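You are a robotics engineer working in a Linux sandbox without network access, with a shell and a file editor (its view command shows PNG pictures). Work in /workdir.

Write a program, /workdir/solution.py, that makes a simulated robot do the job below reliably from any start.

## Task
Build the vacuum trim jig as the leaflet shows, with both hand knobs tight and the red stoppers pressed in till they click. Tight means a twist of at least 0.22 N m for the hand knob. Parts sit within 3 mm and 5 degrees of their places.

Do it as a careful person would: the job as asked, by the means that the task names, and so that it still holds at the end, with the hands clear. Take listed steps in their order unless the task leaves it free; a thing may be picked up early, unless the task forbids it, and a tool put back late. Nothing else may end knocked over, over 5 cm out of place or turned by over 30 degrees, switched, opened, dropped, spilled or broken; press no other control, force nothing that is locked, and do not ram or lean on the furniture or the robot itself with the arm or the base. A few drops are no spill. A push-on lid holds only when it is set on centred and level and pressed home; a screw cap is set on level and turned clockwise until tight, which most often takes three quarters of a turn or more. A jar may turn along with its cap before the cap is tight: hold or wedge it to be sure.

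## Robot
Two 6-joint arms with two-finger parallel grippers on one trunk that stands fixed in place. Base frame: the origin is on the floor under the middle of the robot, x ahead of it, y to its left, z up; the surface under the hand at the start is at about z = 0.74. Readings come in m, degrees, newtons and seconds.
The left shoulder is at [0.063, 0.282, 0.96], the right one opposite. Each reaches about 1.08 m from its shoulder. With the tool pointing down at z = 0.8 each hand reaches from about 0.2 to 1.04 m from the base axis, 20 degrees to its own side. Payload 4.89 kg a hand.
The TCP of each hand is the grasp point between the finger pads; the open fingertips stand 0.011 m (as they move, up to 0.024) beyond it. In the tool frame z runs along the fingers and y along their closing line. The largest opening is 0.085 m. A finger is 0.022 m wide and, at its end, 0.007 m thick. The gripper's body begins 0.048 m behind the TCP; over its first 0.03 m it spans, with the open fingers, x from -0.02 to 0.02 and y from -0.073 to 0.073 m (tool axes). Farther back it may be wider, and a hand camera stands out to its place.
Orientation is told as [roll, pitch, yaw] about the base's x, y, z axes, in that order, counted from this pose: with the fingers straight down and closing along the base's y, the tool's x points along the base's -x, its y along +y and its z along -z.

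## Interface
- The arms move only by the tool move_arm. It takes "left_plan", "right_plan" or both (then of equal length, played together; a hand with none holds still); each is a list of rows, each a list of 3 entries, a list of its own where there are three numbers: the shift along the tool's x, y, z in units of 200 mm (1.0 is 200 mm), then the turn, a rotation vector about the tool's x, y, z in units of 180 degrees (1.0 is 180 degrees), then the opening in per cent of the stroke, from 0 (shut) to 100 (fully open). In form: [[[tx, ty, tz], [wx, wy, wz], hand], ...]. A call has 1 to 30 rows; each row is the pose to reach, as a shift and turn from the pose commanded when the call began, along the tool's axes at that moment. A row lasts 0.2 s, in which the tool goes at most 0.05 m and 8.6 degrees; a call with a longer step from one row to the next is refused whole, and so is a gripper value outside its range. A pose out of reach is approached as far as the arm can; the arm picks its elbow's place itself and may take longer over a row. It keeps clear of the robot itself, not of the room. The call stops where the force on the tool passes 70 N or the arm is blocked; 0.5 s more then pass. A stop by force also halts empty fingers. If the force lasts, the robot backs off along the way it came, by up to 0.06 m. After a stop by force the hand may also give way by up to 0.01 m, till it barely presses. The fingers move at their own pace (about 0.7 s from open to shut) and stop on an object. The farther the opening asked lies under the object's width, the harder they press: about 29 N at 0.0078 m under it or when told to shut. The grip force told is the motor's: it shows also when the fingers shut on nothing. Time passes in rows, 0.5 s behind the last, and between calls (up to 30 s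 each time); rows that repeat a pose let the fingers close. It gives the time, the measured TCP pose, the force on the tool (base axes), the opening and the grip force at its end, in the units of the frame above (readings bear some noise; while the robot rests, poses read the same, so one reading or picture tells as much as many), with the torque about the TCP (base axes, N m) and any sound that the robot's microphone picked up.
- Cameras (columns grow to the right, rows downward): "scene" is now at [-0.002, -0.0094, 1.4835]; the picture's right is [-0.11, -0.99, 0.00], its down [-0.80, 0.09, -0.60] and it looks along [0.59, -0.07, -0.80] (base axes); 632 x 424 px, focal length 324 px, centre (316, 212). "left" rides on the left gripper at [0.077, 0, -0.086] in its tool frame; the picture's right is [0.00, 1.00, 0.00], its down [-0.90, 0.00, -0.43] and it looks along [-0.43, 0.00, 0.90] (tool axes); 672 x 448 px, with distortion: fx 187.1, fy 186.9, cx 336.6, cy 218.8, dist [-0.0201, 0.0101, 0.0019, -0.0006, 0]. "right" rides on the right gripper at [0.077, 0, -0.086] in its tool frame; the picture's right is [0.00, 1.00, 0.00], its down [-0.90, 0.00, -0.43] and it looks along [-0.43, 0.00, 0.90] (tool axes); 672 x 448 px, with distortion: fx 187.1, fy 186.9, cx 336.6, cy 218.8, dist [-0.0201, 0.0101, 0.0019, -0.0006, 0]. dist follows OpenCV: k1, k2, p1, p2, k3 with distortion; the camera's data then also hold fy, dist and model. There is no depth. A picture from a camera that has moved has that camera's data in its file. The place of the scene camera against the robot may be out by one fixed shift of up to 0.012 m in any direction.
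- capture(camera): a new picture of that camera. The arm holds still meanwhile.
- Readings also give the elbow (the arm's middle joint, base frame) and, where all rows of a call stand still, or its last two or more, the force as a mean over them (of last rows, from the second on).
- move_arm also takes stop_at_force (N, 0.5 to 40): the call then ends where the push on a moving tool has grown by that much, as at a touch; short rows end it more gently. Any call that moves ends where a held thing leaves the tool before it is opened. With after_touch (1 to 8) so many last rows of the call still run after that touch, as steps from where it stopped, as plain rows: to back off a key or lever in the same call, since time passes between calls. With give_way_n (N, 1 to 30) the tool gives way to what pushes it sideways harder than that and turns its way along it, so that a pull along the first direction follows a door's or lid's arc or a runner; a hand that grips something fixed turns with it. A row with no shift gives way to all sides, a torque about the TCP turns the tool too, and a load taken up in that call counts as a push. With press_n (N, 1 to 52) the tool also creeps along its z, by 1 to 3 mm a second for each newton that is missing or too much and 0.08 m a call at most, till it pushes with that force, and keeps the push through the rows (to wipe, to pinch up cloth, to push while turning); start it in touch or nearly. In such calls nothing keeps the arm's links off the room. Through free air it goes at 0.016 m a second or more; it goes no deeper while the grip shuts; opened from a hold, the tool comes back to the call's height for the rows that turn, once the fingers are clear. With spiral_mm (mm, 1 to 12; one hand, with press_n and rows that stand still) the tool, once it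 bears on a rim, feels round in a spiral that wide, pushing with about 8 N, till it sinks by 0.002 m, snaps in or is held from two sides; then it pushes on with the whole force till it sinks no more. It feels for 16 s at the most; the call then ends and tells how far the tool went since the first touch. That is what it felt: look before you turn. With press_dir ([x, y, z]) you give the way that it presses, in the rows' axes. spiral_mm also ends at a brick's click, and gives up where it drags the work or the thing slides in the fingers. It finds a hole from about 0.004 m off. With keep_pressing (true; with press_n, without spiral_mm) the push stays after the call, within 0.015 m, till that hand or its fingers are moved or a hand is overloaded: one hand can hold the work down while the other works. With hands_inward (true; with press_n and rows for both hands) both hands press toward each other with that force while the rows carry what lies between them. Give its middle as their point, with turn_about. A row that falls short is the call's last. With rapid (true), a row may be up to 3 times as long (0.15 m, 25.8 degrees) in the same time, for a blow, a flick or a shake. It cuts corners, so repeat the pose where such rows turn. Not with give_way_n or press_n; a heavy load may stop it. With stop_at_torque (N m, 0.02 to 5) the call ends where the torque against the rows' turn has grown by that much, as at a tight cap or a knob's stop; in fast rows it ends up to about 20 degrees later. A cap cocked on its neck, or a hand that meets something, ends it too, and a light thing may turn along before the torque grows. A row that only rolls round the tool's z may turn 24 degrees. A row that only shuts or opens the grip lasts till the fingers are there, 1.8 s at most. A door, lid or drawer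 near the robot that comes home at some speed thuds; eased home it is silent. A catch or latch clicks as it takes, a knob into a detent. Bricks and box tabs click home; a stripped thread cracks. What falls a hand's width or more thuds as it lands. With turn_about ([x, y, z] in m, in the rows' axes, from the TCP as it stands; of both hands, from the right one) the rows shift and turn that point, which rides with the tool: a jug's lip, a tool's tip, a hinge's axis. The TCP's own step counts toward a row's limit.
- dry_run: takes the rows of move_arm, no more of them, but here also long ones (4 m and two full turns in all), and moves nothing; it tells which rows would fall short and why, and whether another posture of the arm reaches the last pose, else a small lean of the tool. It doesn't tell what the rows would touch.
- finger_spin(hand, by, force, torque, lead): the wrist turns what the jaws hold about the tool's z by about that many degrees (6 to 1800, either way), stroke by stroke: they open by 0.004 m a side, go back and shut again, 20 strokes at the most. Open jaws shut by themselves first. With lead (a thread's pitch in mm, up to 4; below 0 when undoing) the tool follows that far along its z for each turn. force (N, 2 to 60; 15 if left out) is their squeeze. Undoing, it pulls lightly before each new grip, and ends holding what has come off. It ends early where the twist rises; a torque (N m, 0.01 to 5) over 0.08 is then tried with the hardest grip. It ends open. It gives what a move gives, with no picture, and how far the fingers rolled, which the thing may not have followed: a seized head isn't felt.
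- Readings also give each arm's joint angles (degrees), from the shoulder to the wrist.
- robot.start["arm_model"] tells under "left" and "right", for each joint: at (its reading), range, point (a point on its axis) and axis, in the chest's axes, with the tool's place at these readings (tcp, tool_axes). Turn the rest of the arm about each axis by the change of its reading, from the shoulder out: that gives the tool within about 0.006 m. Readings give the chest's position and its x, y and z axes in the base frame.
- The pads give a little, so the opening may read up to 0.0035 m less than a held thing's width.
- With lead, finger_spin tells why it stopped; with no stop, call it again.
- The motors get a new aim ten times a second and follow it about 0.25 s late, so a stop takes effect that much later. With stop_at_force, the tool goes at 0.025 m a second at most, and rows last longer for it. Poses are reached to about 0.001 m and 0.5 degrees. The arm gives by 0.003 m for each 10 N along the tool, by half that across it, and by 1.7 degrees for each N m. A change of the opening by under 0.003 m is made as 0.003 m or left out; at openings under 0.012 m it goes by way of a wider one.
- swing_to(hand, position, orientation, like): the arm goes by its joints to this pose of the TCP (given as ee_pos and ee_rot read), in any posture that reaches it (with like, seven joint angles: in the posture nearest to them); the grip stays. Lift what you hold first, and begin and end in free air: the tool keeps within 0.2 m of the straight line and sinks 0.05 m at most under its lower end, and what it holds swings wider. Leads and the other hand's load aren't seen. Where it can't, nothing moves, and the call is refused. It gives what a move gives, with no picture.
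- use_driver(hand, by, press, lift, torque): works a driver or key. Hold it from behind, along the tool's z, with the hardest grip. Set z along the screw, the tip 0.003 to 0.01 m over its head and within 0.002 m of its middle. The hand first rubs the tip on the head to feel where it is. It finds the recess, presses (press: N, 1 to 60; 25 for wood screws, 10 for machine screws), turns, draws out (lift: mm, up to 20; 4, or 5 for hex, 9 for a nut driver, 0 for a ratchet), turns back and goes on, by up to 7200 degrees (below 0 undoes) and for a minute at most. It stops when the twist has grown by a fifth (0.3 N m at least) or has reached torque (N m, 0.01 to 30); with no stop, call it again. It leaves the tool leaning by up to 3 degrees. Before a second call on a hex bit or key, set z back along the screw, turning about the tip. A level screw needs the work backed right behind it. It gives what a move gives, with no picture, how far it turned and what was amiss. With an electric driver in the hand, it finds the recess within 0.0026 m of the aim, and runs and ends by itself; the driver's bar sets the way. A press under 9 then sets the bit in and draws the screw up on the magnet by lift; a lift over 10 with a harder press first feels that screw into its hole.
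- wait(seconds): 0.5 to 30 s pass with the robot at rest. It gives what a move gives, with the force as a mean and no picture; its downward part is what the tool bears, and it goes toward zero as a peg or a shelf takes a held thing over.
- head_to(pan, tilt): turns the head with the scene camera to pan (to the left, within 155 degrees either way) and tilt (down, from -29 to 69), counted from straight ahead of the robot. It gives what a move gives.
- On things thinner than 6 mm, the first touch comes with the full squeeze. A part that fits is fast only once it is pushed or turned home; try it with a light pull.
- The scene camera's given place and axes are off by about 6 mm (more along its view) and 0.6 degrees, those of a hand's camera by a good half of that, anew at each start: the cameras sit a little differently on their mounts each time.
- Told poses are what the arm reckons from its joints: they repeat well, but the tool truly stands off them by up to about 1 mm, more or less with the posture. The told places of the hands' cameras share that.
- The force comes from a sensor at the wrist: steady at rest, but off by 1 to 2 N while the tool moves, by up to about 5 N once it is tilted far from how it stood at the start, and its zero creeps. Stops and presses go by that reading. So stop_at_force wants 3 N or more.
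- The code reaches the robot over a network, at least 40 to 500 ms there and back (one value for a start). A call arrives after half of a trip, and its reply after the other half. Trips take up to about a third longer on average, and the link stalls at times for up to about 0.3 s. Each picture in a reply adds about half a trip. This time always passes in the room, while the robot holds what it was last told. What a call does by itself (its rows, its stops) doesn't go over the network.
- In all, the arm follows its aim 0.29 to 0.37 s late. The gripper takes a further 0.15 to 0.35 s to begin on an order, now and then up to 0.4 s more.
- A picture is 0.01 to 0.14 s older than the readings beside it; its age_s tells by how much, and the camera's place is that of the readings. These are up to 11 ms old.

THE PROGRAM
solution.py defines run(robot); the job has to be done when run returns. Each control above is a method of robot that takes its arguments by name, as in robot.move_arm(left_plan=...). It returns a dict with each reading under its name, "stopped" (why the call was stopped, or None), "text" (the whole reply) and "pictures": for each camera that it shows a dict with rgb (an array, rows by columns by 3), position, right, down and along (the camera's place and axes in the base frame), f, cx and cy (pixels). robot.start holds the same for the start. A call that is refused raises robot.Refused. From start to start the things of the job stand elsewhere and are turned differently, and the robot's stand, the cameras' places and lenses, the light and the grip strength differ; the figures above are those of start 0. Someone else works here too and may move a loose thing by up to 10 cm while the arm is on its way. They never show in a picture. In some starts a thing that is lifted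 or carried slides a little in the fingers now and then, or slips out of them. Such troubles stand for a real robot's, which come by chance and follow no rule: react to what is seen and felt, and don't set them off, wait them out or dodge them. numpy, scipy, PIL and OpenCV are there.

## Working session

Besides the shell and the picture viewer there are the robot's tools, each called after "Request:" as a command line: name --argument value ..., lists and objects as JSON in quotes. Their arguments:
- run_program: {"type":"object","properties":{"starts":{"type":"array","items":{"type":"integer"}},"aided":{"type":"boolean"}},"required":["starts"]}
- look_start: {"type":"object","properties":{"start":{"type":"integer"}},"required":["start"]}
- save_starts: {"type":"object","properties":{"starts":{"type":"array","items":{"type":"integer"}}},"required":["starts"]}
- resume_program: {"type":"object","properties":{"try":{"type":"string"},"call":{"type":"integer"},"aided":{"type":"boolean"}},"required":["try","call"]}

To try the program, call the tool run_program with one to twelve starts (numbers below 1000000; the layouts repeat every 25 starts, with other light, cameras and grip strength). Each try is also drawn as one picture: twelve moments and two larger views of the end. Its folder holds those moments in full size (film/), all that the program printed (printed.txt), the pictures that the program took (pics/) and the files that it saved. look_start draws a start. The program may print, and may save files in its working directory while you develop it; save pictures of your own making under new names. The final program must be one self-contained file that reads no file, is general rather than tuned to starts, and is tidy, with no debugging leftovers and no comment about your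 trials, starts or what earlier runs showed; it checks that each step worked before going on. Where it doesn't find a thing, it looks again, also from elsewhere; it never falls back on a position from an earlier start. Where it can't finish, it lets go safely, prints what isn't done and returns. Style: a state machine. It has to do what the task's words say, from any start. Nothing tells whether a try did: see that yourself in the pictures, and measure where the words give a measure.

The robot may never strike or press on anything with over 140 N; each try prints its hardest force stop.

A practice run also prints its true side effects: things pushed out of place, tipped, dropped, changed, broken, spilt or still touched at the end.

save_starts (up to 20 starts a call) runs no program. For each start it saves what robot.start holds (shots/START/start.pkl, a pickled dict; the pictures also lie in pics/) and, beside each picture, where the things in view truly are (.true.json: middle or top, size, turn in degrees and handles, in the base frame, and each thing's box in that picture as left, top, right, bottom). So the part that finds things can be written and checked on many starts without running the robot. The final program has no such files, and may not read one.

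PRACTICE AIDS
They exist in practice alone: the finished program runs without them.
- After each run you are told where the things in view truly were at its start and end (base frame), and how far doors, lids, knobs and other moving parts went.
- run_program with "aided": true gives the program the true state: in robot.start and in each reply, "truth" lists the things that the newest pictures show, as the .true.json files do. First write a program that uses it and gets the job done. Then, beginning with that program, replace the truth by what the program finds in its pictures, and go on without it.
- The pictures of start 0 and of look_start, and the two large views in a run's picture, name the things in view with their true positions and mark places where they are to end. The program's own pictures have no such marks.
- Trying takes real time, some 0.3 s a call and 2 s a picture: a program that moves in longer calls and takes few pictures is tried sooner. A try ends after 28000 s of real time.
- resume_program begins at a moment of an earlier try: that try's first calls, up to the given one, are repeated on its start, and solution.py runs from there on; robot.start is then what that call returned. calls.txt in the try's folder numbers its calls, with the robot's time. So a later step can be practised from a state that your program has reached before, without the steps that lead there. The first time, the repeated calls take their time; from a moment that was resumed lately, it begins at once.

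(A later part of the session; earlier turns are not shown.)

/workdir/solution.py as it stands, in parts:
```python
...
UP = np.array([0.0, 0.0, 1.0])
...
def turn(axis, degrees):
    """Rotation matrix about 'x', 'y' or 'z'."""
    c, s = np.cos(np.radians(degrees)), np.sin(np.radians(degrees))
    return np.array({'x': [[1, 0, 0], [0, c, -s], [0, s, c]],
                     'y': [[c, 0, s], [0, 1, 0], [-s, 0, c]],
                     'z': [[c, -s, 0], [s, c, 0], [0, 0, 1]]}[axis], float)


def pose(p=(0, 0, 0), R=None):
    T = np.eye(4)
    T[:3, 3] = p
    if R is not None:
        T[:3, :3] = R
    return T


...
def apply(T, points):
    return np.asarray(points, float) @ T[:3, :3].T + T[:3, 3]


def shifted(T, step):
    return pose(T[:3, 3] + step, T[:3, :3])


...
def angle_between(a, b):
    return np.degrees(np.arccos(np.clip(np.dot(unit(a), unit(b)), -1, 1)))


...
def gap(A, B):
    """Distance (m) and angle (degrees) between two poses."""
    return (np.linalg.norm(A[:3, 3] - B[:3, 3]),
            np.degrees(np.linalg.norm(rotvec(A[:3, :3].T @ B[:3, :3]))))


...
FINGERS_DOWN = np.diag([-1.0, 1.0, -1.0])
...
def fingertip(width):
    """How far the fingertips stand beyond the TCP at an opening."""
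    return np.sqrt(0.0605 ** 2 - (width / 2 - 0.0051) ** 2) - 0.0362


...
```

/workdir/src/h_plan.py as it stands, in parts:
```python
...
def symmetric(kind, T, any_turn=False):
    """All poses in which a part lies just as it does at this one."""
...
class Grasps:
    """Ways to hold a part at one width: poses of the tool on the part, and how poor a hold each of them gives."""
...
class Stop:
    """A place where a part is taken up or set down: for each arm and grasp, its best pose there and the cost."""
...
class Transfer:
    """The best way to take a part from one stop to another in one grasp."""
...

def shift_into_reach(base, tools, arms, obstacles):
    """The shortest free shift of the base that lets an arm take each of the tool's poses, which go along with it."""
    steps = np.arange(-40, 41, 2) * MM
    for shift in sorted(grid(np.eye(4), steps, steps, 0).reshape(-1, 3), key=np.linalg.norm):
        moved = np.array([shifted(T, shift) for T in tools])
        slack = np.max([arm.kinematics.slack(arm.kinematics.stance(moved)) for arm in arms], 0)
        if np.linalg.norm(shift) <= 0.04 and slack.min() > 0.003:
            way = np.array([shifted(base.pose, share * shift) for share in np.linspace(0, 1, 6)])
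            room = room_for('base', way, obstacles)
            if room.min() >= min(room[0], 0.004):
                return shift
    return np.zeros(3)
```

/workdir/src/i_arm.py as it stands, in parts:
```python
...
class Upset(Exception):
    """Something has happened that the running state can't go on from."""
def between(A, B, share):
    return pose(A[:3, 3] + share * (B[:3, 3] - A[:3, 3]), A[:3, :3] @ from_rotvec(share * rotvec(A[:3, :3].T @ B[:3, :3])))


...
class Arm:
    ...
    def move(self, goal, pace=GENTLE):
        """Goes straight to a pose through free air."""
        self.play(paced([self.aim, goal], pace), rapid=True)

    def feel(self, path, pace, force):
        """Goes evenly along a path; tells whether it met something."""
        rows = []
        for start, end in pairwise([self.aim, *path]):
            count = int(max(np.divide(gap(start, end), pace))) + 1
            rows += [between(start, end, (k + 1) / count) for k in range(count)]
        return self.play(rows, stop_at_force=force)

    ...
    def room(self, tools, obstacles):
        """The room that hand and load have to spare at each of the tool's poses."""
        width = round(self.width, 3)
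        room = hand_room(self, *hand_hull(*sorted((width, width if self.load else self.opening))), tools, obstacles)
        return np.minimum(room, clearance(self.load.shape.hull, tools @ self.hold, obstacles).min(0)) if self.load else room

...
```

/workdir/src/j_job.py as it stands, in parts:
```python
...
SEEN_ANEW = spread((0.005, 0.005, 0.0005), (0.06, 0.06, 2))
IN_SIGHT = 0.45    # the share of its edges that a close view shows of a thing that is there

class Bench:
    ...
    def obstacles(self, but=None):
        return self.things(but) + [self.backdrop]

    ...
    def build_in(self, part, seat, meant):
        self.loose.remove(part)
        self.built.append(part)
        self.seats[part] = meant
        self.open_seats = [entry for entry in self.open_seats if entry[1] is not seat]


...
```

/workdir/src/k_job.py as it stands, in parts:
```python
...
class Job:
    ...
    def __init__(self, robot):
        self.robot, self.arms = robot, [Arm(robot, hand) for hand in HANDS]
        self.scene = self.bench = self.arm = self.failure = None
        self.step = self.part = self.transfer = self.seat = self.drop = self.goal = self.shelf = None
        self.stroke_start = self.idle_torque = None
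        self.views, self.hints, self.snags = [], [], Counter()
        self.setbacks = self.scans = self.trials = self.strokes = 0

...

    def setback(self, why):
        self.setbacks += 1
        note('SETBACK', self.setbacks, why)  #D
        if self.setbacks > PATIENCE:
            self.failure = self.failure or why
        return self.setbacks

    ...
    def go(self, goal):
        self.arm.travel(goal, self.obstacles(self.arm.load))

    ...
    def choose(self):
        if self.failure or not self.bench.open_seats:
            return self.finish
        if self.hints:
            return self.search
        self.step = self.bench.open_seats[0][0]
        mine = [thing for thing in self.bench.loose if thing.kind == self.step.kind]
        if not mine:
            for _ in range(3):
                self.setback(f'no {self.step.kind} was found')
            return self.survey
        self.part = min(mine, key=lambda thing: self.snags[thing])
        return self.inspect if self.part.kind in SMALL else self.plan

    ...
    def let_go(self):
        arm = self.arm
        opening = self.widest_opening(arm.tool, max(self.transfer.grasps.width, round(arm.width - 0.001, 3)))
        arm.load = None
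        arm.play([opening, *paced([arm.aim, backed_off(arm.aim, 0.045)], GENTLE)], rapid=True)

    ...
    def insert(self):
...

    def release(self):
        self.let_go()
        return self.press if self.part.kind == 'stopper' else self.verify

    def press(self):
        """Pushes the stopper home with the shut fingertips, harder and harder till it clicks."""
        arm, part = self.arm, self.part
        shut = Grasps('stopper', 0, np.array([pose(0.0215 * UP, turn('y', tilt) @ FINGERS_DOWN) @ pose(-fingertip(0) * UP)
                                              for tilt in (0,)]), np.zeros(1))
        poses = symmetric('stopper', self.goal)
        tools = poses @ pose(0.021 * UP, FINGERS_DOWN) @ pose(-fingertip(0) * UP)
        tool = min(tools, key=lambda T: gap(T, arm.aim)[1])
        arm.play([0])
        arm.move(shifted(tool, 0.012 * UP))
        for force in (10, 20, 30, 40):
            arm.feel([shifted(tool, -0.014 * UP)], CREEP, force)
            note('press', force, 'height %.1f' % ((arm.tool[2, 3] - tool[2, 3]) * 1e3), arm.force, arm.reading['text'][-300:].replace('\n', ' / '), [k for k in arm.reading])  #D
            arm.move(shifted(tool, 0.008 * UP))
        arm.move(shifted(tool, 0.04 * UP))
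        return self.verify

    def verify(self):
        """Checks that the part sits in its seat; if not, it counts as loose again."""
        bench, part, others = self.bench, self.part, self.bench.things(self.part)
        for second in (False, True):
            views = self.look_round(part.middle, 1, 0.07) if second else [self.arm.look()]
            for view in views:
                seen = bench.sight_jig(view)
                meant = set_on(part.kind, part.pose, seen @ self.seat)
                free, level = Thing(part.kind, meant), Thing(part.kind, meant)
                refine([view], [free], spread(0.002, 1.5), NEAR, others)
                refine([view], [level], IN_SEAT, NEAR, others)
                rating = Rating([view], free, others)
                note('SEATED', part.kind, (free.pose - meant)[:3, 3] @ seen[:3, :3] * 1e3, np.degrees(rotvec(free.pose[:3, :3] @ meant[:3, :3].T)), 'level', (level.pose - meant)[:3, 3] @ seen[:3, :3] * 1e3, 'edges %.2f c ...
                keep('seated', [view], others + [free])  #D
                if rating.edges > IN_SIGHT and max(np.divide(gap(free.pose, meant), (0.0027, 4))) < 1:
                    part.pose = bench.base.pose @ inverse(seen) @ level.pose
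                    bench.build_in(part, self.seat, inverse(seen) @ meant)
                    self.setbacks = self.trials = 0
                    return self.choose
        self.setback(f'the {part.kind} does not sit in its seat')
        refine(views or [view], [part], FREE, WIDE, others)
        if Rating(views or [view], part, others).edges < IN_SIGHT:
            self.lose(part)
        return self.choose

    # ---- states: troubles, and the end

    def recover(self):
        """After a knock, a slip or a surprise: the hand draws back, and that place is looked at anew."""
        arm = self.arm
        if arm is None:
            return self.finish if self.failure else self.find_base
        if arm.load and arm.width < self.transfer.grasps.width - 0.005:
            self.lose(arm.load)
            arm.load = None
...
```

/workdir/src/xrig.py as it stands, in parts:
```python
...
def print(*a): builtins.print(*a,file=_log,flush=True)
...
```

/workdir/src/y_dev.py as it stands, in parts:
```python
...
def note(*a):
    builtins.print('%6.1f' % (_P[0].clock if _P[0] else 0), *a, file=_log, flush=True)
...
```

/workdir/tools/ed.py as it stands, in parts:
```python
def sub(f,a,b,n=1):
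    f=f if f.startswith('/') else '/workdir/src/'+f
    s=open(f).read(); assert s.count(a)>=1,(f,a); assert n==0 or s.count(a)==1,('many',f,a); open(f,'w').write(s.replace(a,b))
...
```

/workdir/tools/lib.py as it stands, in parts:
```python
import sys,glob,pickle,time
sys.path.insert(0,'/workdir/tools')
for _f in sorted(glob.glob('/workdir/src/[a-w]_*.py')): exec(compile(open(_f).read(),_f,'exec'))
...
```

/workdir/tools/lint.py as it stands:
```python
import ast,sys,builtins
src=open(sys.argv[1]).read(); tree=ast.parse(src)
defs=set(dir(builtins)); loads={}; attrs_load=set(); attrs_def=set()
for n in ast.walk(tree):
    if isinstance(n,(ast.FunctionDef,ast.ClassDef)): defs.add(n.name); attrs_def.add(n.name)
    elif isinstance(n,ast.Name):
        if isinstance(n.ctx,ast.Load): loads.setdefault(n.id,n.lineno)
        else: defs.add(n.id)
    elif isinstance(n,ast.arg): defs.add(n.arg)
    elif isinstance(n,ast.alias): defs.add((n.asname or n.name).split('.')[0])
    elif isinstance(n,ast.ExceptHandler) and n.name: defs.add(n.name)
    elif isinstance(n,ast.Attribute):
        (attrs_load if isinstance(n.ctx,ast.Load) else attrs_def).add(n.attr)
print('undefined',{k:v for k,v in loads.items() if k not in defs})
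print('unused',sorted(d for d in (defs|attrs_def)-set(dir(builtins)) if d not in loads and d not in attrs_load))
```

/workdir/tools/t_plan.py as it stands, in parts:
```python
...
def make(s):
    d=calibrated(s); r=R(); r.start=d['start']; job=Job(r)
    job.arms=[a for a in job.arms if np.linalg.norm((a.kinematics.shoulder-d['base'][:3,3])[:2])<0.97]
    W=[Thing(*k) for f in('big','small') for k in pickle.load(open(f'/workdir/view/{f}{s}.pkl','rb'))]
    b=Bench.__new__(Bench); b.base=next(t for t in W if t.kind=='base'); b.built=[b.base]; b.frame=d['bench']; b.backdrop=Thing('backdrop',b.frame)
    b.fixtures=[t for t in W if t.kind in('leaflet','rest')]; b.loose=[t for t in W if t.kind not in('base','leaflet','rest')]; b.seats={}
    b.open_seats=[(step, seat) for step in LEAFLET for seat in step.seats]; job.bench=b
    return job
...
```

View /workdir/view/a.png

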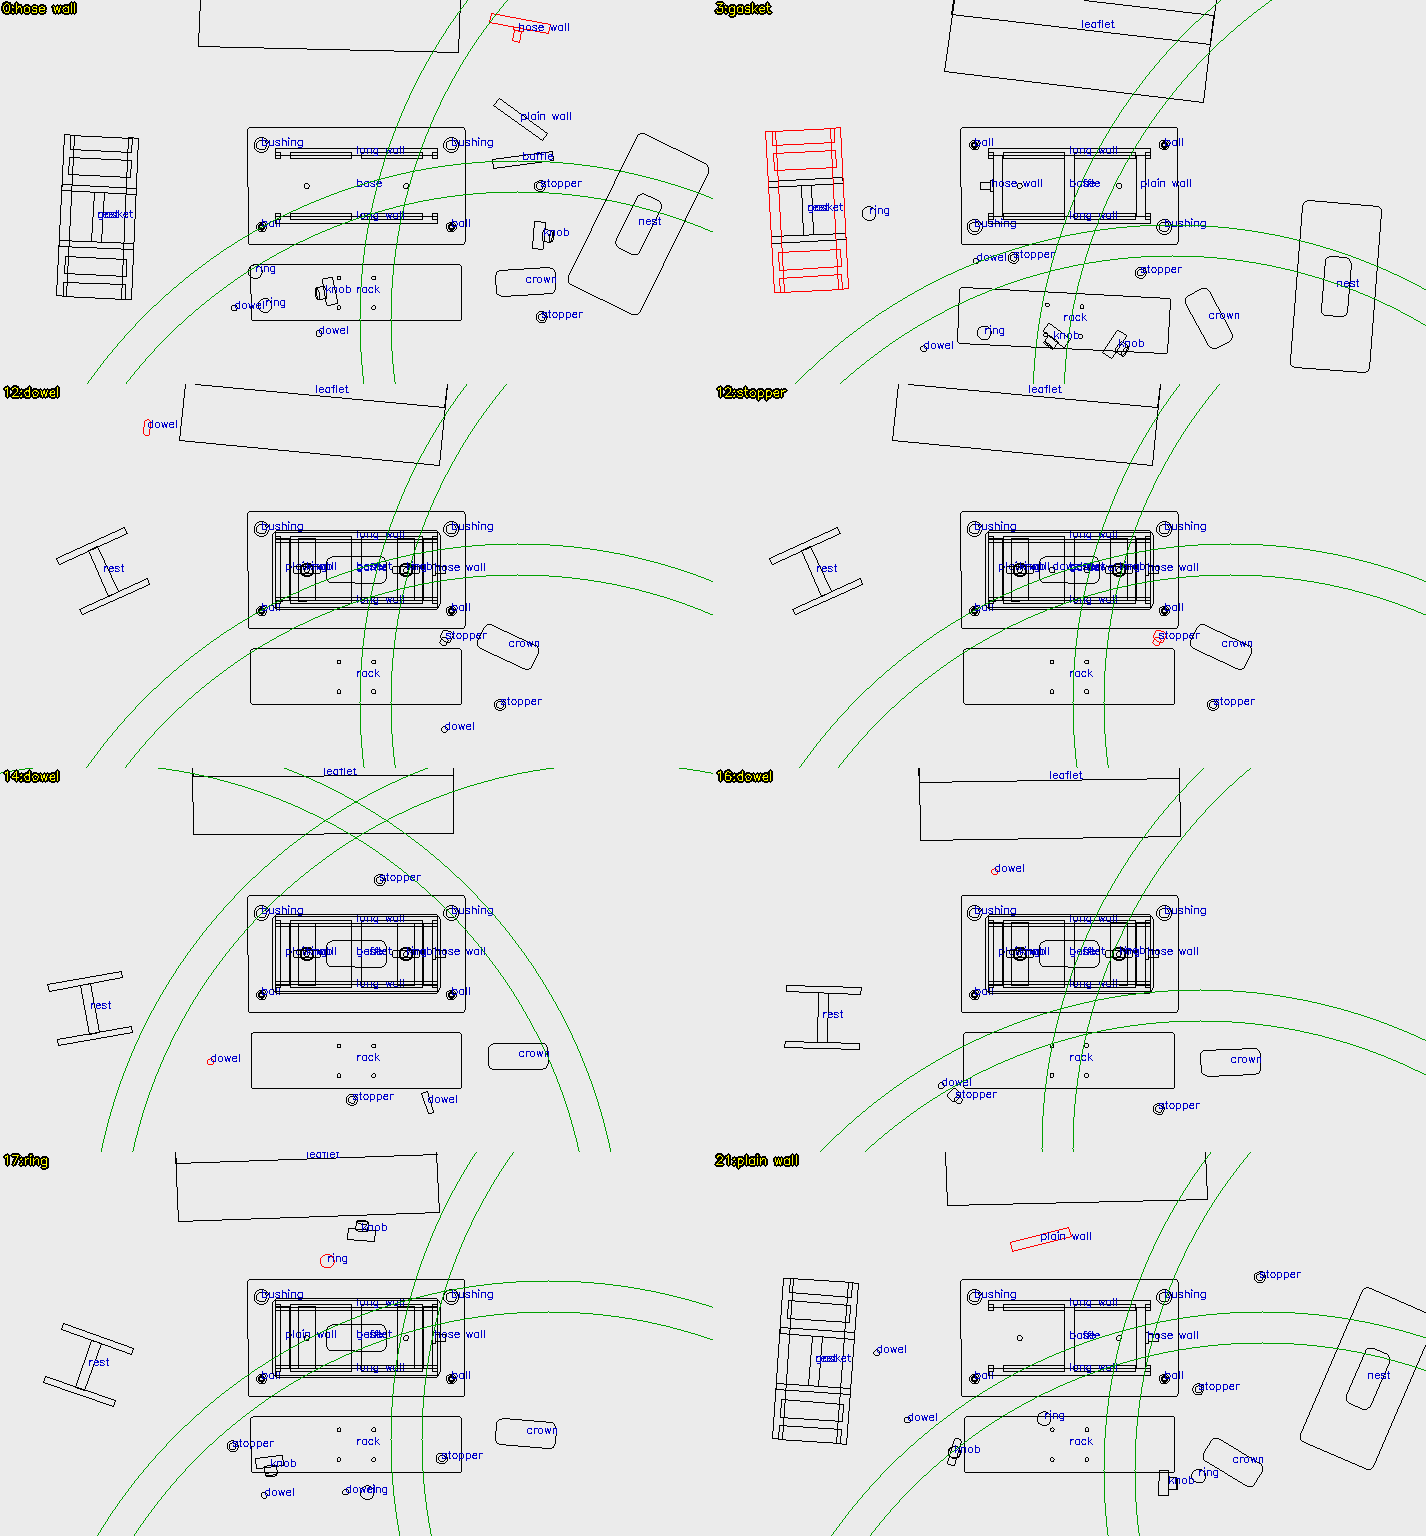

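```bash
cd /workdir; head -3 runs/035_start20/log.txt | cut -c1-150; grep "== finish\|== choose" runs/035_start20/log.txt | cut -c1-100; ls runs/035_start20/pics | wc -l; grep -c . runs/035_start20/calls.txt; cat src/g_small.py
```

```text
   0.0 began Sat Dec 26 13:09:25 2026
 698.2 resume /workdir/runs/035_start20 698.2
 698.2 resumed /workdir/runs/032_start20/state_0414_698.2.pkl
 698.2 == choose call 414 real 1 cpu 1 mem 108 ring
 836.7 == choose call 459 real 529 cpu 3 mem 179 knob
 876.6 == choose call 473 real 609 cpu 11 mem 343 knob
1014.8 == choose call 518 real 914 cpu 13 mem 343 knob
1043.3 == choose call 534 real 975 cpu 16 mem 343 dowel
1075.3 == choose call 551 real 1046 cpu 18 mem 343 dowel
1128.7 == choose call 578 real 1175 cpu 22 mem 343 stopper
1188.7 == choose call 609 real 1291 cpu 25 mem 343 stopper
1224.3 == choose call 627 real 1376 cpu 26 mem 343 crown
1224.3 == finish call 627 real 1376 cpu 26 mem 343 crown
88
628


# ---------------------------------------------------------------- finding small parts

RESTING_TILTS = {'ball': (0, 92), 'bushing': (0, 77, 180), 'stopper': (0, 69, 180), 'dowel': (0, 90),
                 'ring': (0, 90), 'knob': (0, 102, 180)}
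SMALL = tuple(RESTING_TILTS)
TWO_ENDED = ('dowel', 'ring')


def novelty(view):
    """Where a picture shows colours, or edges of many directions, that no known thing accounts for."""
    usable = view.open & (view.strange >= 0)
    field = edge_field(cv2.GaussianBlur(view.smooth, (0, 0), 0.6) / view.camera.white, 0.07)
    field *= (cv2.erode(np.uint8(usable & ~view.known_edges.any(2)), np.ones((3, 3), np.uint8)) > 0)[..., None]
    strength = cv2.GaussianBlur(np.linalg.norm(field, axis=2), (0, 0), 5)
    corners = strength - 0.8 * np.linalg.norm(cv2.GaussianBlur(field, (0, 0), 5), axis=2)
    strange = cv2.GaussianBlur(view.strange * usable, (0, 0), 5)
    return corners * (0.5 + strange) + 0.08 * strange ** 2


def loose_spots(views, known, region, count):
    """Points in space where all views agree that something unknown lies."""
    points = np.array([region.points(0.004, level) for level in (0.008, 0.02, 0.032)])
    ground = top_of([t for t in known if t.kind in ('base', 'nest')], points[0].reshape(-1, 3)) - TABLE
    points += ground.reshape(*points.shape[1:3], 1) * UP
    total, weights = np.zeros(points.shape[:3]), np.zeros(points.shape[:3])
    for view in views:
        seen = np.linalg.norm(points - view.eye, axis=-1) < 0.33
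        seen[seen] = view.sees(points[seen], known)
        column, row = np.rint(view.project(points[seen])).astype(int).T
        weight = np.linalg.norm(points[seen] - view.eye, axis=1) ** -3
        total[seen] += weight * np.log(novelty(view)[row, column] + 0.02)
        weights[seen] += weight
    score = np.exp((total + 15 * np.log(0.02)) / (weights + 15)) - 0.04
    return [points[score[:, row, column].argmax(), row, column] for row, column in peaks(score.max(0), count, 3)]


@cache
def attitudes(kind):
    """Rotations that cover all ways in which a small part can lie."""
    count, spins = (200, range(0, 180, 15)) if kind == 'knob' else (420, [0])
    heights, bearings = 1 - 2 * np.arange(count) / (count - 1), np.arange(count) * 137.508
    return np.array([turn('z', bearing) @ turn('x', np.degrees(np.arccos(height))) @ turn('z', spin)
                     for height, bearing in zip(heights, bearings) for spin in spins
                     if height > -0.01 or kind not in TWO_ENDED])


class Patch:
    """The part of a view round a point, as a camera aimed at that point would show it, at 1 mm a pixel."""

    BODY, SHIFT = 28, 22

    def __init__(self, view, centre, others):
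        self.sight = centre - view.eye
        self.distance = np.linalg.norm(self.sight)
        self.axes = aligning(UP, unit(self.sight))
        self.zoom = view.focal[0] / self.distance * MM / 3
        steps = np.arange(-self.BODY - self.SHIFT, self.BODY + self.SHIFT + 1) * MM
        points = grid(pose(centre, self.axes), steps, steps, 0)
        pixels = view.project(points)
        self.image, self.strange = view.sample(pixels), np.maximum(read(view.strange, pixels), 0)
        known = read(view.known_edges, pixels, cv2.INTER_NEAREST)
        fresh = ramp((known * unit(read(edge_field(view.smooth, 1), pixels))).sum(-1), 0.85, 0.4)
        self.edges = edge_field(self.image, 0.04) * fresh[..., None]
        nearer = points + (view.eye - points) * 0.02 / self.distance
        self.seen = view.sees(nearer.reshape(-1, 3), [t for t in others if t.kind in SMALL or t.middle[2] > centre[2]])
        self.seen = self.seen.reshape(points.shape[:2])

    def amount(self, colour):
        """The area in square mm that has this colour, near the middle."""
        core = slice(self.SHIFT + 10, -self.SHIFT - 10)
        return (likeness(colour, self.image) * self.strange * self.seen)[core, core].sum()

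    def cells(self, offsets):
        local = offsets @ self.axes
        xy = local[..., :2] * self.distance / (self.distance + local[..., 2:])
        column, row = np.moveaxis(np.clip(np.rint(xy / MM), -self.BODY, self.BODY).astype(int) + self.BODY, -1, 0)
        return row * (2 * self.BODY + 1) + column

    def scores(self, shape, rotations, offsets):
        """The evidence for a shape in each of the rotations, with its middle at each of the offsets."""
        side = 2 * self.BODY + 1
        colours = sorted(set(shape.colours) - {None})
        layers = np.dstack([self.edges, np.ones(self.seen.shape)]
                           + [worth_of(c, self.image, self.strange) for c in colours]) * self.seen[..., None]
        layers = cv2.GaussianBlur(np.float32(layers), (0, 0), 0.8)
        windows = np.lib.stride_tricks.sliding_window_view(layers, (side, side), (0, 1))[::2, ::2]
        eyes = shape.middle - self.sight @ rotations
        points, along, length = shape.outline(eyes)
        along = (along @ rotations.transpose(0, 2, 1) @ self.axes)[..., :2]
        length = length * np.linalg.norm(along, axis=-1) / MM * self.zoom
        edge_cells = self.cells((points - shape.middle) @ rotations.transpose(0, 2, 1))
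        face_cells = self.cells((shape.faces[:, :3] - shape.middle) @ rotations.transpose(0, 2, 1))
        face_layer = 3 + np.array([colours.index(c) if c else 0 for c in shape.colours])
        direction = doubled(along)
        values = np.c_[length * direction[..., 0], length * direction[..., 1], -0.2 * length,
                       shape.showing(eyes) / MM ** 2 * self.zoom ** 2]
        cells = np.c_[edge_cells, edge_cells + side ** 2, edge_cells + 2 * side ** 2, face_cells + face_layer * side ** 2]
        used = values != 0
        templates = sparse.csr_matrix((np.float32(values[used]), cells[used], np.r_[0, np.cumsum(used.sum(1))]),
                                      (len(rotations), layers.shape[2] * side ** 2))
        scores = templates @ np.ascontiguousarray(windows.reshape(len(windows) ** 2, -1).T)
        shifts = np.clip(np.rint((offsets @ self.axes)[:, :2] / MM / 2 + self.SHIFT / 2), 0, self.SHIFT).astype(int)
        return scores[:, shifts[:, 1] * (self.SHIFT + 1) + shifts[:, 0]]


def views_of(views, point, count, others):
    """The nearest views that see a point, from sides as different as may be."""
    around = point + np.r_[np.eye(3), -np.eye(3)[:2]] * 0.008
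    worth = {view: view.sees(around, others).mean() ** 2 / np.linalg.norm(point - view.eye) ** 2 for view in views}
    chosen = []
    while len(chosen) < count and worth and max(worth.values()) > 0:
        best = max(worth, key=worth.get)
        chosen.append(best)
        worth = {view: value * ramp(angle_between(view.eye - point, best.eye - point), -5, 25)
                 for view, value in worth.items() if view is not best}
    return chosen


def top_of(things, points):
    """The height of the highest of the things, or of the bench, at these points."""
    top = np.full(len(points), TABLE)
    for thing in things:
        near = np.flatnonzero(np.linalg.norm((points - thing.middle)[:, :2], axis=1) < thing.shape.radius)
        back = inverse(thing.pose)
        above = apply(back, np.c_[points[near, :2], np.full(len(near), 2.0)])
        for solid in thing.shape.solids if len(near) else ():
            enter, leave = crossing(solid, above, -back[:3, 2])
            top[near] = np.maximum(top[near], np.where(enter < leave, 2.0003 - enter, 0))
    return top


def unlikeliness(thing, others):
    """What speaks against a pose of a small part: that it floats, or sinks into something, or is a rare one."""
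    tilt = angle_between(thing.pose[:3, 2], UP)
    if thing.corners[:, 2].max() < top_of(others, thing.middle[None])[0] + 0.006:
        return np.inf
    room = clearance(thing.shape.hull, thing.pose[None], others).min() / MM
    sunk = (TABLE - thing.corners[:, 2].min()) / MM if tilt < 3 else -room
    rare = 8 * (3 < tilt < 177) + 14 * (thing.kind == 'ring' and 20 < tilt < 160) + 20 * (thing.kind == 'ball' and tilt > 110)
    return rare + 4 * max(room - 1.2, 0) + 4 * max(sunk - 2, 0)


class Guess:
    """A small part at a pose, with what the pictures and its support say for it."""

    def __init__(self, views, thing, others):
        self.thing, self.rating = thing, Rating(views, thing, others)
        self.worth = self.rating.evidence - unlikeliness(thing, others)


def rest_on(thing, others):
    """Lets a part down onto what is just under it, or lifts it out of that; tells whether there is such a thing."""
    lifts = np.arange(-4, 4.1, 0.25) * MM
    free = clearance(thing.shape.hull, np.array([shifted(thing.pose, z * UP) for z in lifts]), others).min(0) > -1e-4
    if free[0] or not free[-1]:
        return False
    thing.pose = shifted(thing.pose, lifts[free][0] * UP)
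    return True


def settled(views, thing, others):
    """Refines a small part; where it lies about as such parts come to rest, it is taken to lie just so."""
    refine(views, [thing], FREE, NEAR, others)
    if thing.kind in TWO_ENDED and thing.pose[2, 2] < 0:
        thing.pose = thing.pose @ pose(2 * thing.shape.middle, turn('x', 180))
    R = thing.pose[:3, :3]
    bearing = np.degrees(np.arctan2(R[1, 2], R[0, 2])) + 90
    if thing.kind != 'knob':
        thing.pose[:3, :3] = turn('z', bearing) @ turn('x', angle_between(R[:, 2], UP))
    free = Guess(views, thing, others)
    for tilt in RESTING_TILTS[thing.kind]:
        rest = turn('z', bearing if 0 < tilt < 180 else yaw_of(R)) @ turn('x', tilt)
        off = min(gap(pose(R=R), pose(R=rest @ turn('z', spin)))[1] for spin in (0, 180))
        if (off if thing.kind == 'knob' else angle_between(R[:, 2], rest[:, 2])) < (30 if tilt % 180 == 0 else 12):
            resting = Thing(thing.kind, pose(thing.middle - rest @ thing.shape.middle, rest))
            refine(views, [resting], spread(0.005, (0.001, 0.001, 10)), NEAR, others)
            if rest_on(resting, others):
                refine(views, [resting], spread((0.005, 0.005, 0.0004), (0.001, 0.001, 10)), NEAR[1:], others)
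            guess = Guess(views, resting, others)
            if guess.worth > free.worth - 0.04 * free.rating.length:
                return guess
    return free


def identify(views, spot, kinds, others):
    """Guesses at the small part near a spot: the best for each of the kinds that its colour allows."""
    views = views_of(views, spot, 4, others)
    patches = [Patch(view, spot, others) for view in views]
    if len(patches) < 2:
        return []
    steps = np.arange(-14, 15, 2) * MM
    offsets = np.array(list(product(steps, steps, np.arange(-26, 15, 2) * MM)))
    ground = top_of(others, grid(pose(spot), 2 * steps, 2 * steps, 0).reshape(-1, 3)).max()
    guesses = []
    for kind in kinds:
        shape, rotations = SHAPES[kind], attitudes(kind)
        colour, least = {'stopper': ('red', 50), 'bushing': ('brass', 80), 'knob': ('black', 120)}.get(kind, ('grey', 25))
        if np.mean([patch.amount(colour) for patch in patches]) < least:
            continue
        scores = np.concatenate([sum(patch.scores(shape, rotations[k:k + 420], offsets) for patch in patches)
                                 for k in range(0, len(rotations), 420)])
        foot = (rotations[:, 2] @ (shape.corners - shape.middle).T).min(1)[:, None] + spot[2] + offsets[:, 2]
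        scores[(foot < TABLE - 0.003) | (foot > ground + 0.004)] = -np.inf
        best, place = scores.max(1), scores.argmax(1)
        tilts = np.degrees(np.arccos(rotations[:, 2, 2]))
        bands = [np.flatnonzero((tilts >= low) & (tilts < high)) for low, high in pairwise((0, 1, 58, 95, 135, 181))]
        starts = [band[best[band].argmax()] for band in bands if len(band)]
        tries = [settled(views, Thing(kind, pose(spot + offsets[place[k]] - rotations[k] @ shape.middle, rotations[k])),
                         others) for k in starts if best[k] > max(0.5 * best.max(), 0)]
        guesses += sorted(tries, key=lambda guess: -guess.worth)[:1]
    return guesses


def find_small(views, wanted, known, region):
    """The wanted small parts, a kind for each, as far as the views show them."""
    found, wanted = [], list(wanted)

    def accept(guesses, least):
        for guess in sorted(guesses, key=lambda guess: -guess.worth):
            thing = guess.thing
            if guess.worth > least and thing.kind in wanted and not any(t.touches(thing.middle, 0.003) for t in found):
                found.append(thing)
                wanted.remove(thing.kind)

    for least in (24, 10):
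        if wanted:
            fresh, guesses = [view.discounting(known + found) for view in views], []
            for spot in loose_spots(fresh, known + found, region, len(wanted) + 5):
                if wanted and not any(thing.touches(spot, 0.004) for thing in found):
                    guesses += identify(fresh, spot, sorted(set(wanted)), known + found)
                    accept(guesses, 70 if {'bushing', 'knob', 'ring', 'stopper'} & set(wanted) else 35)
            accept(guesses, least)
    return found


def has_gone(views, thing, others):
    """Whether the views show that a thing is no longer at its place; one that was only nudged is followed."""
    views = views_of(views, thing.middle, 3, others) if thing.kind in SMALL else nearest_views(views, thing, 3)
    if not views:
        return False
    nudged = Thing(thing.kind, thing.pose)
    refine(views, [nudged], NUDGED, NEAR, others)
    rating = Rating(views, nudged, others)
    if rating.length > 20 and rating.edges > 0.55:
        thing.pose = nudged.pose
    return rating.length > 20 and (rating.edges < 0.38 or rating.colour < 0.35)
```

```bash
cd /workdir; cat src/f_find.py; sed -n 1,200p src/b_shape.py | grep -n "def \|^class \|^[A-Z]" 
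```

```text
# ---------------------------------------------------------------- finding large parts

def grid(frame, xs, ys, z):
    return apply(frame, np.stack([*np.meshgrid(xs, ys), np.full((len(ys), len(xs)), z)], -1))


class Region:
    """A rectangle of the bench, in the frame of a pose on its top."""

    def __init__(self, frame, x_range, y_range):
        self.frame, self.x_range, self.y_range = frame, x_range, y_range

    def widened(self, margin):
        return Region(self.frame, *(np.add(bounds, (-margin, margin)) for bounds in (self.x_range, self.y_range)))

    def holds(self, point):
        x, y, _ = apply(inverse(self.frame), point)
        return self.x_range[0] < x < self.x_range[1] and self.y_range[0] < y < self.y_range[1]

    def points(self, pitch, z=0.0):
        return grid(self.frame, np.arange(*self.x_range, pitch), np.arange(*self.y_range, pitch), z)


def peaks(score, count, apart):
    """Rows and columns of the highest local maxima."""
    top = (score == ndimage.maximum_filter(score, 2 * apart + 1)) & (score > 0)
    return np.argwhere(top)[np.argsort(-score[top])[:count]]


def flat_candidates(views, kind, rest, level, region, count, others):
    """Poses where a part's face at a level over the bench shows alike in all views; rest is how it lies."""
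    pitch, shape = 0.003, SHAPES[kind]
    edges, faces = apply(rest, shape.edges[:, :3]), apply(rest, shape.faces[:, :3])
    on_edge = np.abs(edges[:, 2] - level) < MM
    on_face = (np.abs(faces[:, 2] - level) < MM) & (shape.faces[:, 3:6] @ rest[2, :3] > 0.9) & shape.colours.astype(bool)
    names, counts = np.unique(shape.colours[on_face], return_counts=True)
    colour = names[counts.argmax()]
    on_face &= shape.colours == colour
    points = region.points(pitch, level)
    field, weights = np.zeros(points.shape, np.float32), np.zeros(points.shape[:2], np.float32)
    for view in views:
        steep = unit(view.eye - points)[..., 2]
        pixels = view.project(points)
        weight = view.shows(pixels) * ramp(steep, 0.3, 1) ** 2
        image = view.sample(pixels)
        field += weight[..., None] * np.dstack([edge_field(image, 0.08), likeness(colour, image) - 0.7])
        weights += weight
    field /= weights[..., None] + 0.02
    half = int(np.linalg.norm(edges[on_edge, :2], axis=1).max() / pitch) + 3
    field = np.pad(field, ((half, half), (half, half), (0, 0)))
    best, best_yaw = np.full(weights.shape, -np.inf), np.zeros(weights.shape)
    for yaw in np.arange(0, 180, min(75 / half, 5)):
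        R = turn('z', yaw)
        template = np.zeros((2 * half + 1, 2 * half + 1, 3), np.float32)
        column, row = np.rint((edges[on_edge] @ R.T)[:, :2] / pitch + half).astype(int).T
        along = (shape.edges[on_edge, 3:6] @ (R @ rest[:3, :3]).T)[:, :2]
        share = shape.edges[on_edge, 6:] / shape.edges[on_edge, 6].sum()
        np.add.at(template[..., :2], (row, column), doubled(along) * share)
        column, row = np.rint((faces[on_face] @ R.T)[:, :2] / pitch + half).astype(int).T
        np.add.at(template[..., 2], (row, column), 0.7 / on_face.sum())
        score = cv2.matchTemplate(field, cv2.GaussianBlur(template, (0, 0), 0.6), cv2.TM_CCORR)
        best_yaw[score > best] = yaw
        best = np.maximum(best, score)
    for thing in others:
        best[thing.shape.hides(apply(inverse(thing.pose), points - (level - 0.01) * UP), np.array([0, 0, 1.0]))] = -1
    return [pose(points[row, column] - level * UP, region.frame[:3, :3] @ turn('z', best_yaw[row, column])) @ rest
            for row, column in peaks(best, count, 6)]


def nearest_views(views, thing, count):
    """The views that show most of a thing."""
    points = apply(thing.pose, thing.shape.edges[::4, :3])
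    worth = [(view.sees(points) / np.linalg.norm(points - view.eye, axis=1) ** 2).sum() for view in views]
    return [views[k] for k in np.argsort(worth)[::-1][:count]]


def find_flat(views, kinds, rest, level, region, count, others):
    """Rated guesses at parts of one outline, of any of these kinds and turned either way, the best first."""
    guesses = []
    for T in flat_candidates(views, kinds[0], rest, level, region, count, others):
        first = Thing(kinds[0], T)
        mine = nearest_views(views, first, 6)
        refine(mine, [first], FLAT, (4, 2.5, 1.8), others)
        for kind in kinds:
            for flip in (0, 180):
                thing = Thing(kind, twisted(first.pose, np.r_[0, 0, 0, 0, 0, np.radians(flip)], first.middle))
                refine(mine, [thing], FLAT, (1.8, 1.4), others)
                guesses.append((Rating(mine, thing, others), thing))
    return sorted(guesses, key=lambda guess: -guess[0].evidence)


LARGE = ((['rack'], 0, 19), (['long wall'], 0, 63), (['nest'], 0, 12), (['gasket'], 14, 18), (['crown'], 0, 22),
         (['plain wall', 'baffle', 'hose wall'], 0, 55))    # kinds of one outline, height of their foot and of their top face


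def find_large(views, wanted, known, region):
    """The wanted large parts, a kind for each, as far as the views show them."""
    found = []
    for kinds, foot, level in LARGE:
        mine = [kind for kind in wanted if kind in kinds]
        places = []
        for rating, thing in find_flat(views, sorted(set(mine)), pose((0, 0, foot * MM)), level * MM, region,
                                       len(mine) + 2, known + found) if mine else ():
            if rating.borne_out:
                place = next((p for p in places if any(t.touches(thing.middle, 0.004) or gap(t.pose, thing.pose)[0] < 0.012
                                                       for _, t in p.values())), None)
                if place is None:
                    places.append(place := {})
                place.setdefault(thing.kind, (rating.evidence + 1e4, thing))
        worth = np.array([[place.get(kind, [0])[0] for kind in mine] for place in places]).reshape(len(places), len(mine))
        found += [places[row][mine[column]][1] for row, column in zip(*linear_sum_assignment(-worth)) if worth[row, column]]
    return found


def find_leaflet(view, bench):
    """The leaflet's stand behind the base, as the pose whose page is brightest against what lies round it."""
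    rim = SHAPES['leaflet'].edges[::4, :3]
    page = SHAPES['leaflet'].edges[:, :3].mean(0)
    best = bench @ pose((0, 0.3, 0))
    for step, counts in ((0.02, (14, 6, 4)), (0.008, (4, 4, 3)), (0.003, (4, 4, 3))):
        poses = np.array([best @ flat_pose(x * step, y * step, 0, yaw * step * 250)
                          for x, y, yaw in product(*(range(-n, n + 1) for n in counts))])
        inside, outside = (np.einsum('hij,nj->hni', poses[:, :3, :3], page + (1 + k * (3 * step + 0.015)) * (rim - page))
                           + poses[:, None, :3, 3] for k in (-1, 1))
        within, without = view.project(inside), view.project(outside)
        whiter = likeness('white', view.sample(within)) - likeness('white', view.sample(without))
        best = poses[(whiter * view.shows(within) * view.shows(without)).sum(1).argmax()]
    return Thing('leaflet', best)
5:MM = 0.001
6:SIDES = np.array([[np.cos(a), np.sin(a), 0] for a in np.arange(8) * np.pi / 8] + [[0, 0, 1]])
7:ALONG_X = pose(R=turn('y', 90))
10:def rounded(length, width, corner=0.0):
20:def circle(diameter):
24:def resample(line, spacing):
34:def crossing(solid, origins, rays):
44:class Hull:
47:    def __init__(self, pieces, normals):
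54:    def beyond(self, other, poses):
62:    def distance(self, other, poses):
67:class Shape:
70:    def __init__(self, spacing):
81:    def line(self, points, frame=np.eye(4), spacing=None):
85:    def loop(self, outline, z, at=(0, 0), frame=np.eye(4)):
89:    def paint(self, outline, z, colour, at=(0, 0), frame=np.eye(4)):
97:    def solid(self, outline, low, high, at=(0, 0), frame=np.eye(4)):
106:    def skin(self, outline, low, high, colour, at=(0, 0), frame=np.eye(4)):
122:    def block(self, length, width, low, high, colour, corner=0.0, at=(0, 0), frame=np.eye(4), bevel=0.0):
138:    def rod(self, diameter, low, high, colour, at=(0, 0), frame=np.eye(4)):
141:    def ball(self, diameter, z, colour):
148:    def corners(self):
152:    def hull(self):
156:    def middle(self):
160:    def radius(self):
163:    def hides(self, points, eye):
171:    def outline(self, eyes):
193:    def showing(self, eyes):
```

```bash
cd /workdir; for d in runs/0{01,02,03,04,05,06,07,08,09,10,11}*; do a=$(ls -tr --time-style=+%H:%M:%S -l $d/pics 2>/dev/null | sed -n 2p | awk '{print $6}'); b=$(ls -t --time-style=+%H:%M:%S -l $d/pics 2>/dev/null| sed -n 2p | awk '{print $6}'); echo $d $a $b $(stat -c %w $d | cut -c12-19) $(stat -c %y $d/calls.txt | cut -c12-19) $(tail -1 $d/calls.txt); done; nproc
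```

```text
runs/001*
runs/002_start1 00:00:00 00:00:00 06:56:49
runs/003*
runs/004_start10 00:00:00 00:00:00 07:01:24 00:00:00 30 28.8 s capture
runs/005_start10 00:00:00 00:00:00 07:03:36 00:00:00 59 53.3 s capture
runs/006_start3 00:00:00 00:00:00 07:10:35
runs/007_start0 00:00:00 00:00:00 07:13:16 00:00:00 61 71.8 s move_arm
runs/007_start16 00:00:00 00:00:00 07:13:18 00:00:00 61 82.9 s move_arm
runs/008_start1 00:00:00 00:00:00 07:16:01 00:00:00 54 66.4 s move_arm
runs/008_start10 00:00:00 00:00:00 07:17:04 00:00:00 61 65.5 s move_arm
runs/008_start11 00:00:00 00:00:00 07:17:59 00:00:00 61 86.1 s move_arm
runs/008_start12 00:00:00 00:00:00 07:18:02 00:00:00 61 77.5 s move_arm
runs/008_start2 00:00:00 00:00:00 07:17:04 00:00:00 61 68.7 s move_arm
runs/008_start3 00:00:00 00:00:00 07:16:00 00:00:00 61 69.9 s move_arm
runs/008_start4 00:00:00 00:00:00 07:17:05 00:00:00 54 61.2 s move_arm
runs/008_start5 00:00:00 00:00:00 07:15:59 00:00:00 61 79.0 s move_arm
runs/008_start6 00:00:00 00:00:00 07:16:01 00:00:00 61 74.8 s move_arm
runs/008_start7 00:00:00 00:00:00 07:17:57 00:00:00 61 71.9 s move_arm
runs/008_start8 00:00:00 00:00:00 07:17:57 00:00:00 61 90.3 s move_arm
runs/008_start9 00:00:00 00:00:00 07:17:05 00:00:00 61 79.7 s move_arm
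runs/009_start13 00:00:00 00:00:00 07:22:37 00:00:00 61 87.8 s move_arm
runs/009_start14 00:00:00 00:00:00 07:21:52 00:00:00 61 78.3 s move_arm
runs/009_start15 00:00:00 00:00:00 07:21:04 00:00:00 61 67.7 s move_arm
runs/009_start17 00:00:00 00:00:00 07:21:46 00:00:00 61 76.0 s move_arm
runs/009_start18 00:00:00 00:00:00 07:21:01 00:00:00 61 79.9 s move_arm
runs/009_start19 00:00:00 00:00:00 07:21:52 00:00:00 61 72.9 s move_arm
runs/009_start20 00:00:00 00:00:00 07:21:50 00:00:00 61 88.9 s move_arm
runs/009_start21 00:00:00 00:00:00 07:21:04 00:00:00 61 72.3 s move_arm
runs/009_start22 00:00:00 00:00:00 07:22:34 00:00:00 61 82.7 s move_arm
runs/009_start23 00:00:00 00:00:00 07:21:05 00:00:00 61 80.5 s move_arm
runs/009_start24 00:00:00 00:00:00 07:22:40 00:00:00 61 73.3 s move_arm
runs/010_start10 00:00:00 00:00:00 07:35:49 00:00:00 28 37.8 s move_arm
runs/011_start20 00:00:00 00:00:00 08:56:04
2stat: cannot statx 'runs/001*': No such file or directory
stat: cannot statx 'runs/001*/calls.txt': No such file or directory
tail: cannot open 'runs/001*/calls.txt' for reading: No such file or directory
stat: cannot statx 'runs/002_start1/calls.txt': No such file or directory
tail: cannot open 'runs/002_start1/calls.txt' for reading: No such file or directory
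stat: cannot statx 'runs/003*': No such file or directory
stat: cannot statx 'runs/003*/calls.txt': No such file or directory
tail: cannot open 'runs/003*/calls.txt' for reading: No such file or directory
stat: cannot statx 'runs/006_start3/calls.txt': No such file or directory
tail: cannot open 'runs/006_start3/calls.txt' for reading: No such file or directory
stat: cannot statx 'runs/011_start20/calls.txt': No such file or directory
tail: cannot open 'runs/011_start20/calls.txt' for reading: No such file or directory
```

```bash
cd /workdir; cat > /tmp/p.py <<'E'
import sys; sys.path.insert(0,'/workdir/tools')
from ed import *
between('k_job.py','    def release(self):','    def verify(self):','''    def release(self):
        self.let_go()
        return self.verify

''')
sub('k_job.py','''                    self.setbacks = self.trials = 0
                    return self.choose
''','''                    self.setbacks = self.trials = 0
                    self.unclicked += [part] * (part.kind == 'stopper')
                    return self.choose
''')
sub('k_job.py','''    # ---- states: troubles, and the end
''','''    def press(self):
        """Pushes a stopper home with the shut fingertips till it is heard to click."""
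        arm, stopper = self.arm, self.unclicked[0]
        tool = press_pose(arm, stopper, self.obstacles(stopper))
        arm.opening = 0
        self.go(shifted(tool, 0.01 * UP))
        arm.feel([shifted(tool, -0.016 * UP)], (0.002, 1), min(32 + 4 * self.setbacks, 40))
        note('press height %.1f' % ((arm.tool[2, 3] - tool[2, 3]) * 1e3), arm.force, 'tilt %.0f' % angle_between(tool[:3, 2], -UP))  #D
        if any(sound in arm.reading['text'].partition('heard')[2] for sound in ('snap', 'click')):
            self.unclicked.remove(stopper)
            self.setbacks = 0
        else:
            self.setback('a stopper does not click', 4)
        arm.move(shifted(tool, 0.03 * UP))
        return self.choose

    # ---- states: troubles, and the end
''')
sub('k_job.py','''            return self.search
        self.step =''','''            return self.search
        if self.unclicked:
            return self.press
        self.step =''')
sub('k_job.py',"self.views, self.hints, self.snags = [], [], Counter()","self.views, self.hints, self.unclicked, self.snags = [], [], [], Counter()")
sub('k_job.py','''    def setback(self, why):
        self.setbacks += 1''','''    def setback(self, why, weight=1):
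        self.setbacks += weight''')
sub('k_job.py','''            for _ in range(3):
                self.setback(f'no {self.step.kind} was found')''','''            self.setback(f'no {self.step.kind} was found', 3)''')
sub('k_job.py','''        for _ in range(3):
            self.setback(f'the hand finds no way to take the {part.kind}')''','''        self.setback(f'the hand finds no way to take the {part.kind}', 3)''')
sub('h_plan.py','''def shift_into_reach(''','''def press_pose(arm, stopper, obstacles):
    """The tool's pose at which the shut fingertips stand on a stopper: upright if they can, or else by an edge."""
    tools = np.array([pose(0.0215 * UP, turn('y', tilt) @ FINGERS_DOWN) @ pose((0.011 * np.sign(tilt), 0, -fingertip(0)))
                      for tilt in (0, -10, 10, -20, 20, -30, 30)])
    poses = symmetric('stopper', stopper.pose)
    turns = [gap(T @ tools[0], arm.aim)[1] / 200 for T in poses]
    stop = Stop([Grasps('stopper', 0, tools, np.zeros(len(tools)))], poses, turns, [arm], obstacles)
    way = Transfer(stop, stop)
    if not np.isfinite(way.cost):
        raise Upset('the hand finds no way to press a stopper')
    return way.start @ way.grasp


def shift_into_reach(''')
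sub('i_arm.py',"width if self.load else self.opening)","width if self.load else round(self.opening, 3))")
sub('j_job.py',"IN_SIGHT = 0.45 ","IN_SIGHT = 0.42 ")
E
python /tmp/p.py; sed -i "s/SAVE_AT = .*/SAVE_AT = ('choose', 'carry', 'recover')/" src/y_dev.py; tools/build.sh; python tools/lint.py solution.py
cat > /tmp/t.py <<'E'
import sys; sys.path.insert(0,'/workdir/tools')
from t_plan import *
for s in (20,3,16,24,0):
    job=make(s); b=job.bench
    while b.open_seats[0][0].kind!='crown':
        step,seat=b.open_seats[0]; mine=[t for t in b.loose if t.kind==step.kind]
        if mine: mine[0].pose=b.base.pose@seat; b.build_in(mine[0],seat,seat)
        else: b.open_seats.pop(0)
    for t in b.built:
        if t.kind=='stopper':
            for a in job.arms:
                try: T=press_pose(a,t,job.obstacles(t)); print(s,a.hand,angle_between(T[:3,2],-UP),(apply(T,(0,0,fingertip(0)))-t.pose[:3,3])*1e3)
                except Upset as e: print(s,a.hand,e)
E
OMP_NUM_THREADS=1 python /tmp/t.py
```

```text
2479 solution.py
undefined {}
unused ['_', '__getattr__', '__init__', 'persistent_id', 'persistent_load', 'pics', 'wrap']
20 left 2.699869328381916e-06 [ 0.  -0.  21.5]
20 right 2.699869328381916e-06 [ 0.  -0.  21.5]
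20 left 2.699869328381916e-06 [ 0.  -0.  21.5]
20 right 2.699869328381916e-06 [ 0.  -0.  21.5]
3 left 20.00000154678851 [10.11 -2.15 25.26]
3 right 4.26886823125797e-06 [-0.  -0.  21.5]
3 left 20.00000046354266 [ 9.21 -4.7  25.26]
3 right 20.00000252462325 [10.32  0.54 25.26]
16 left 10.00000009157091 [10.46 -2.81 23.41]
16 right 10.000000384633054 [10.46  2.8  23.41]
16 left 20.00000024650132 [10.34 -0.   25.26]
16 right 0.0 [-0.  -0.  21.5]
24 left 9.999999549658442 [10.47 -2.8  23.41]
24 right 19.999999910500012 [10.34  0.01 25.26]
24 left 1.2074182697257333e-06 [ 0.  -0.  21.5]
24 right 1.2074182697257333e-06 [ 0.  -0.  21.5]
0 left 2.561320938754782e-06 [ 0.  -0.  21.5]
0 right 19.999997506487606 [10.34  0.01 25.26]
0 left 2.561320938754782e-06 [ 0.  -0.  21.5]
0 right 2.561320938754782e-06 [ 0.  -0.  21.5]
```

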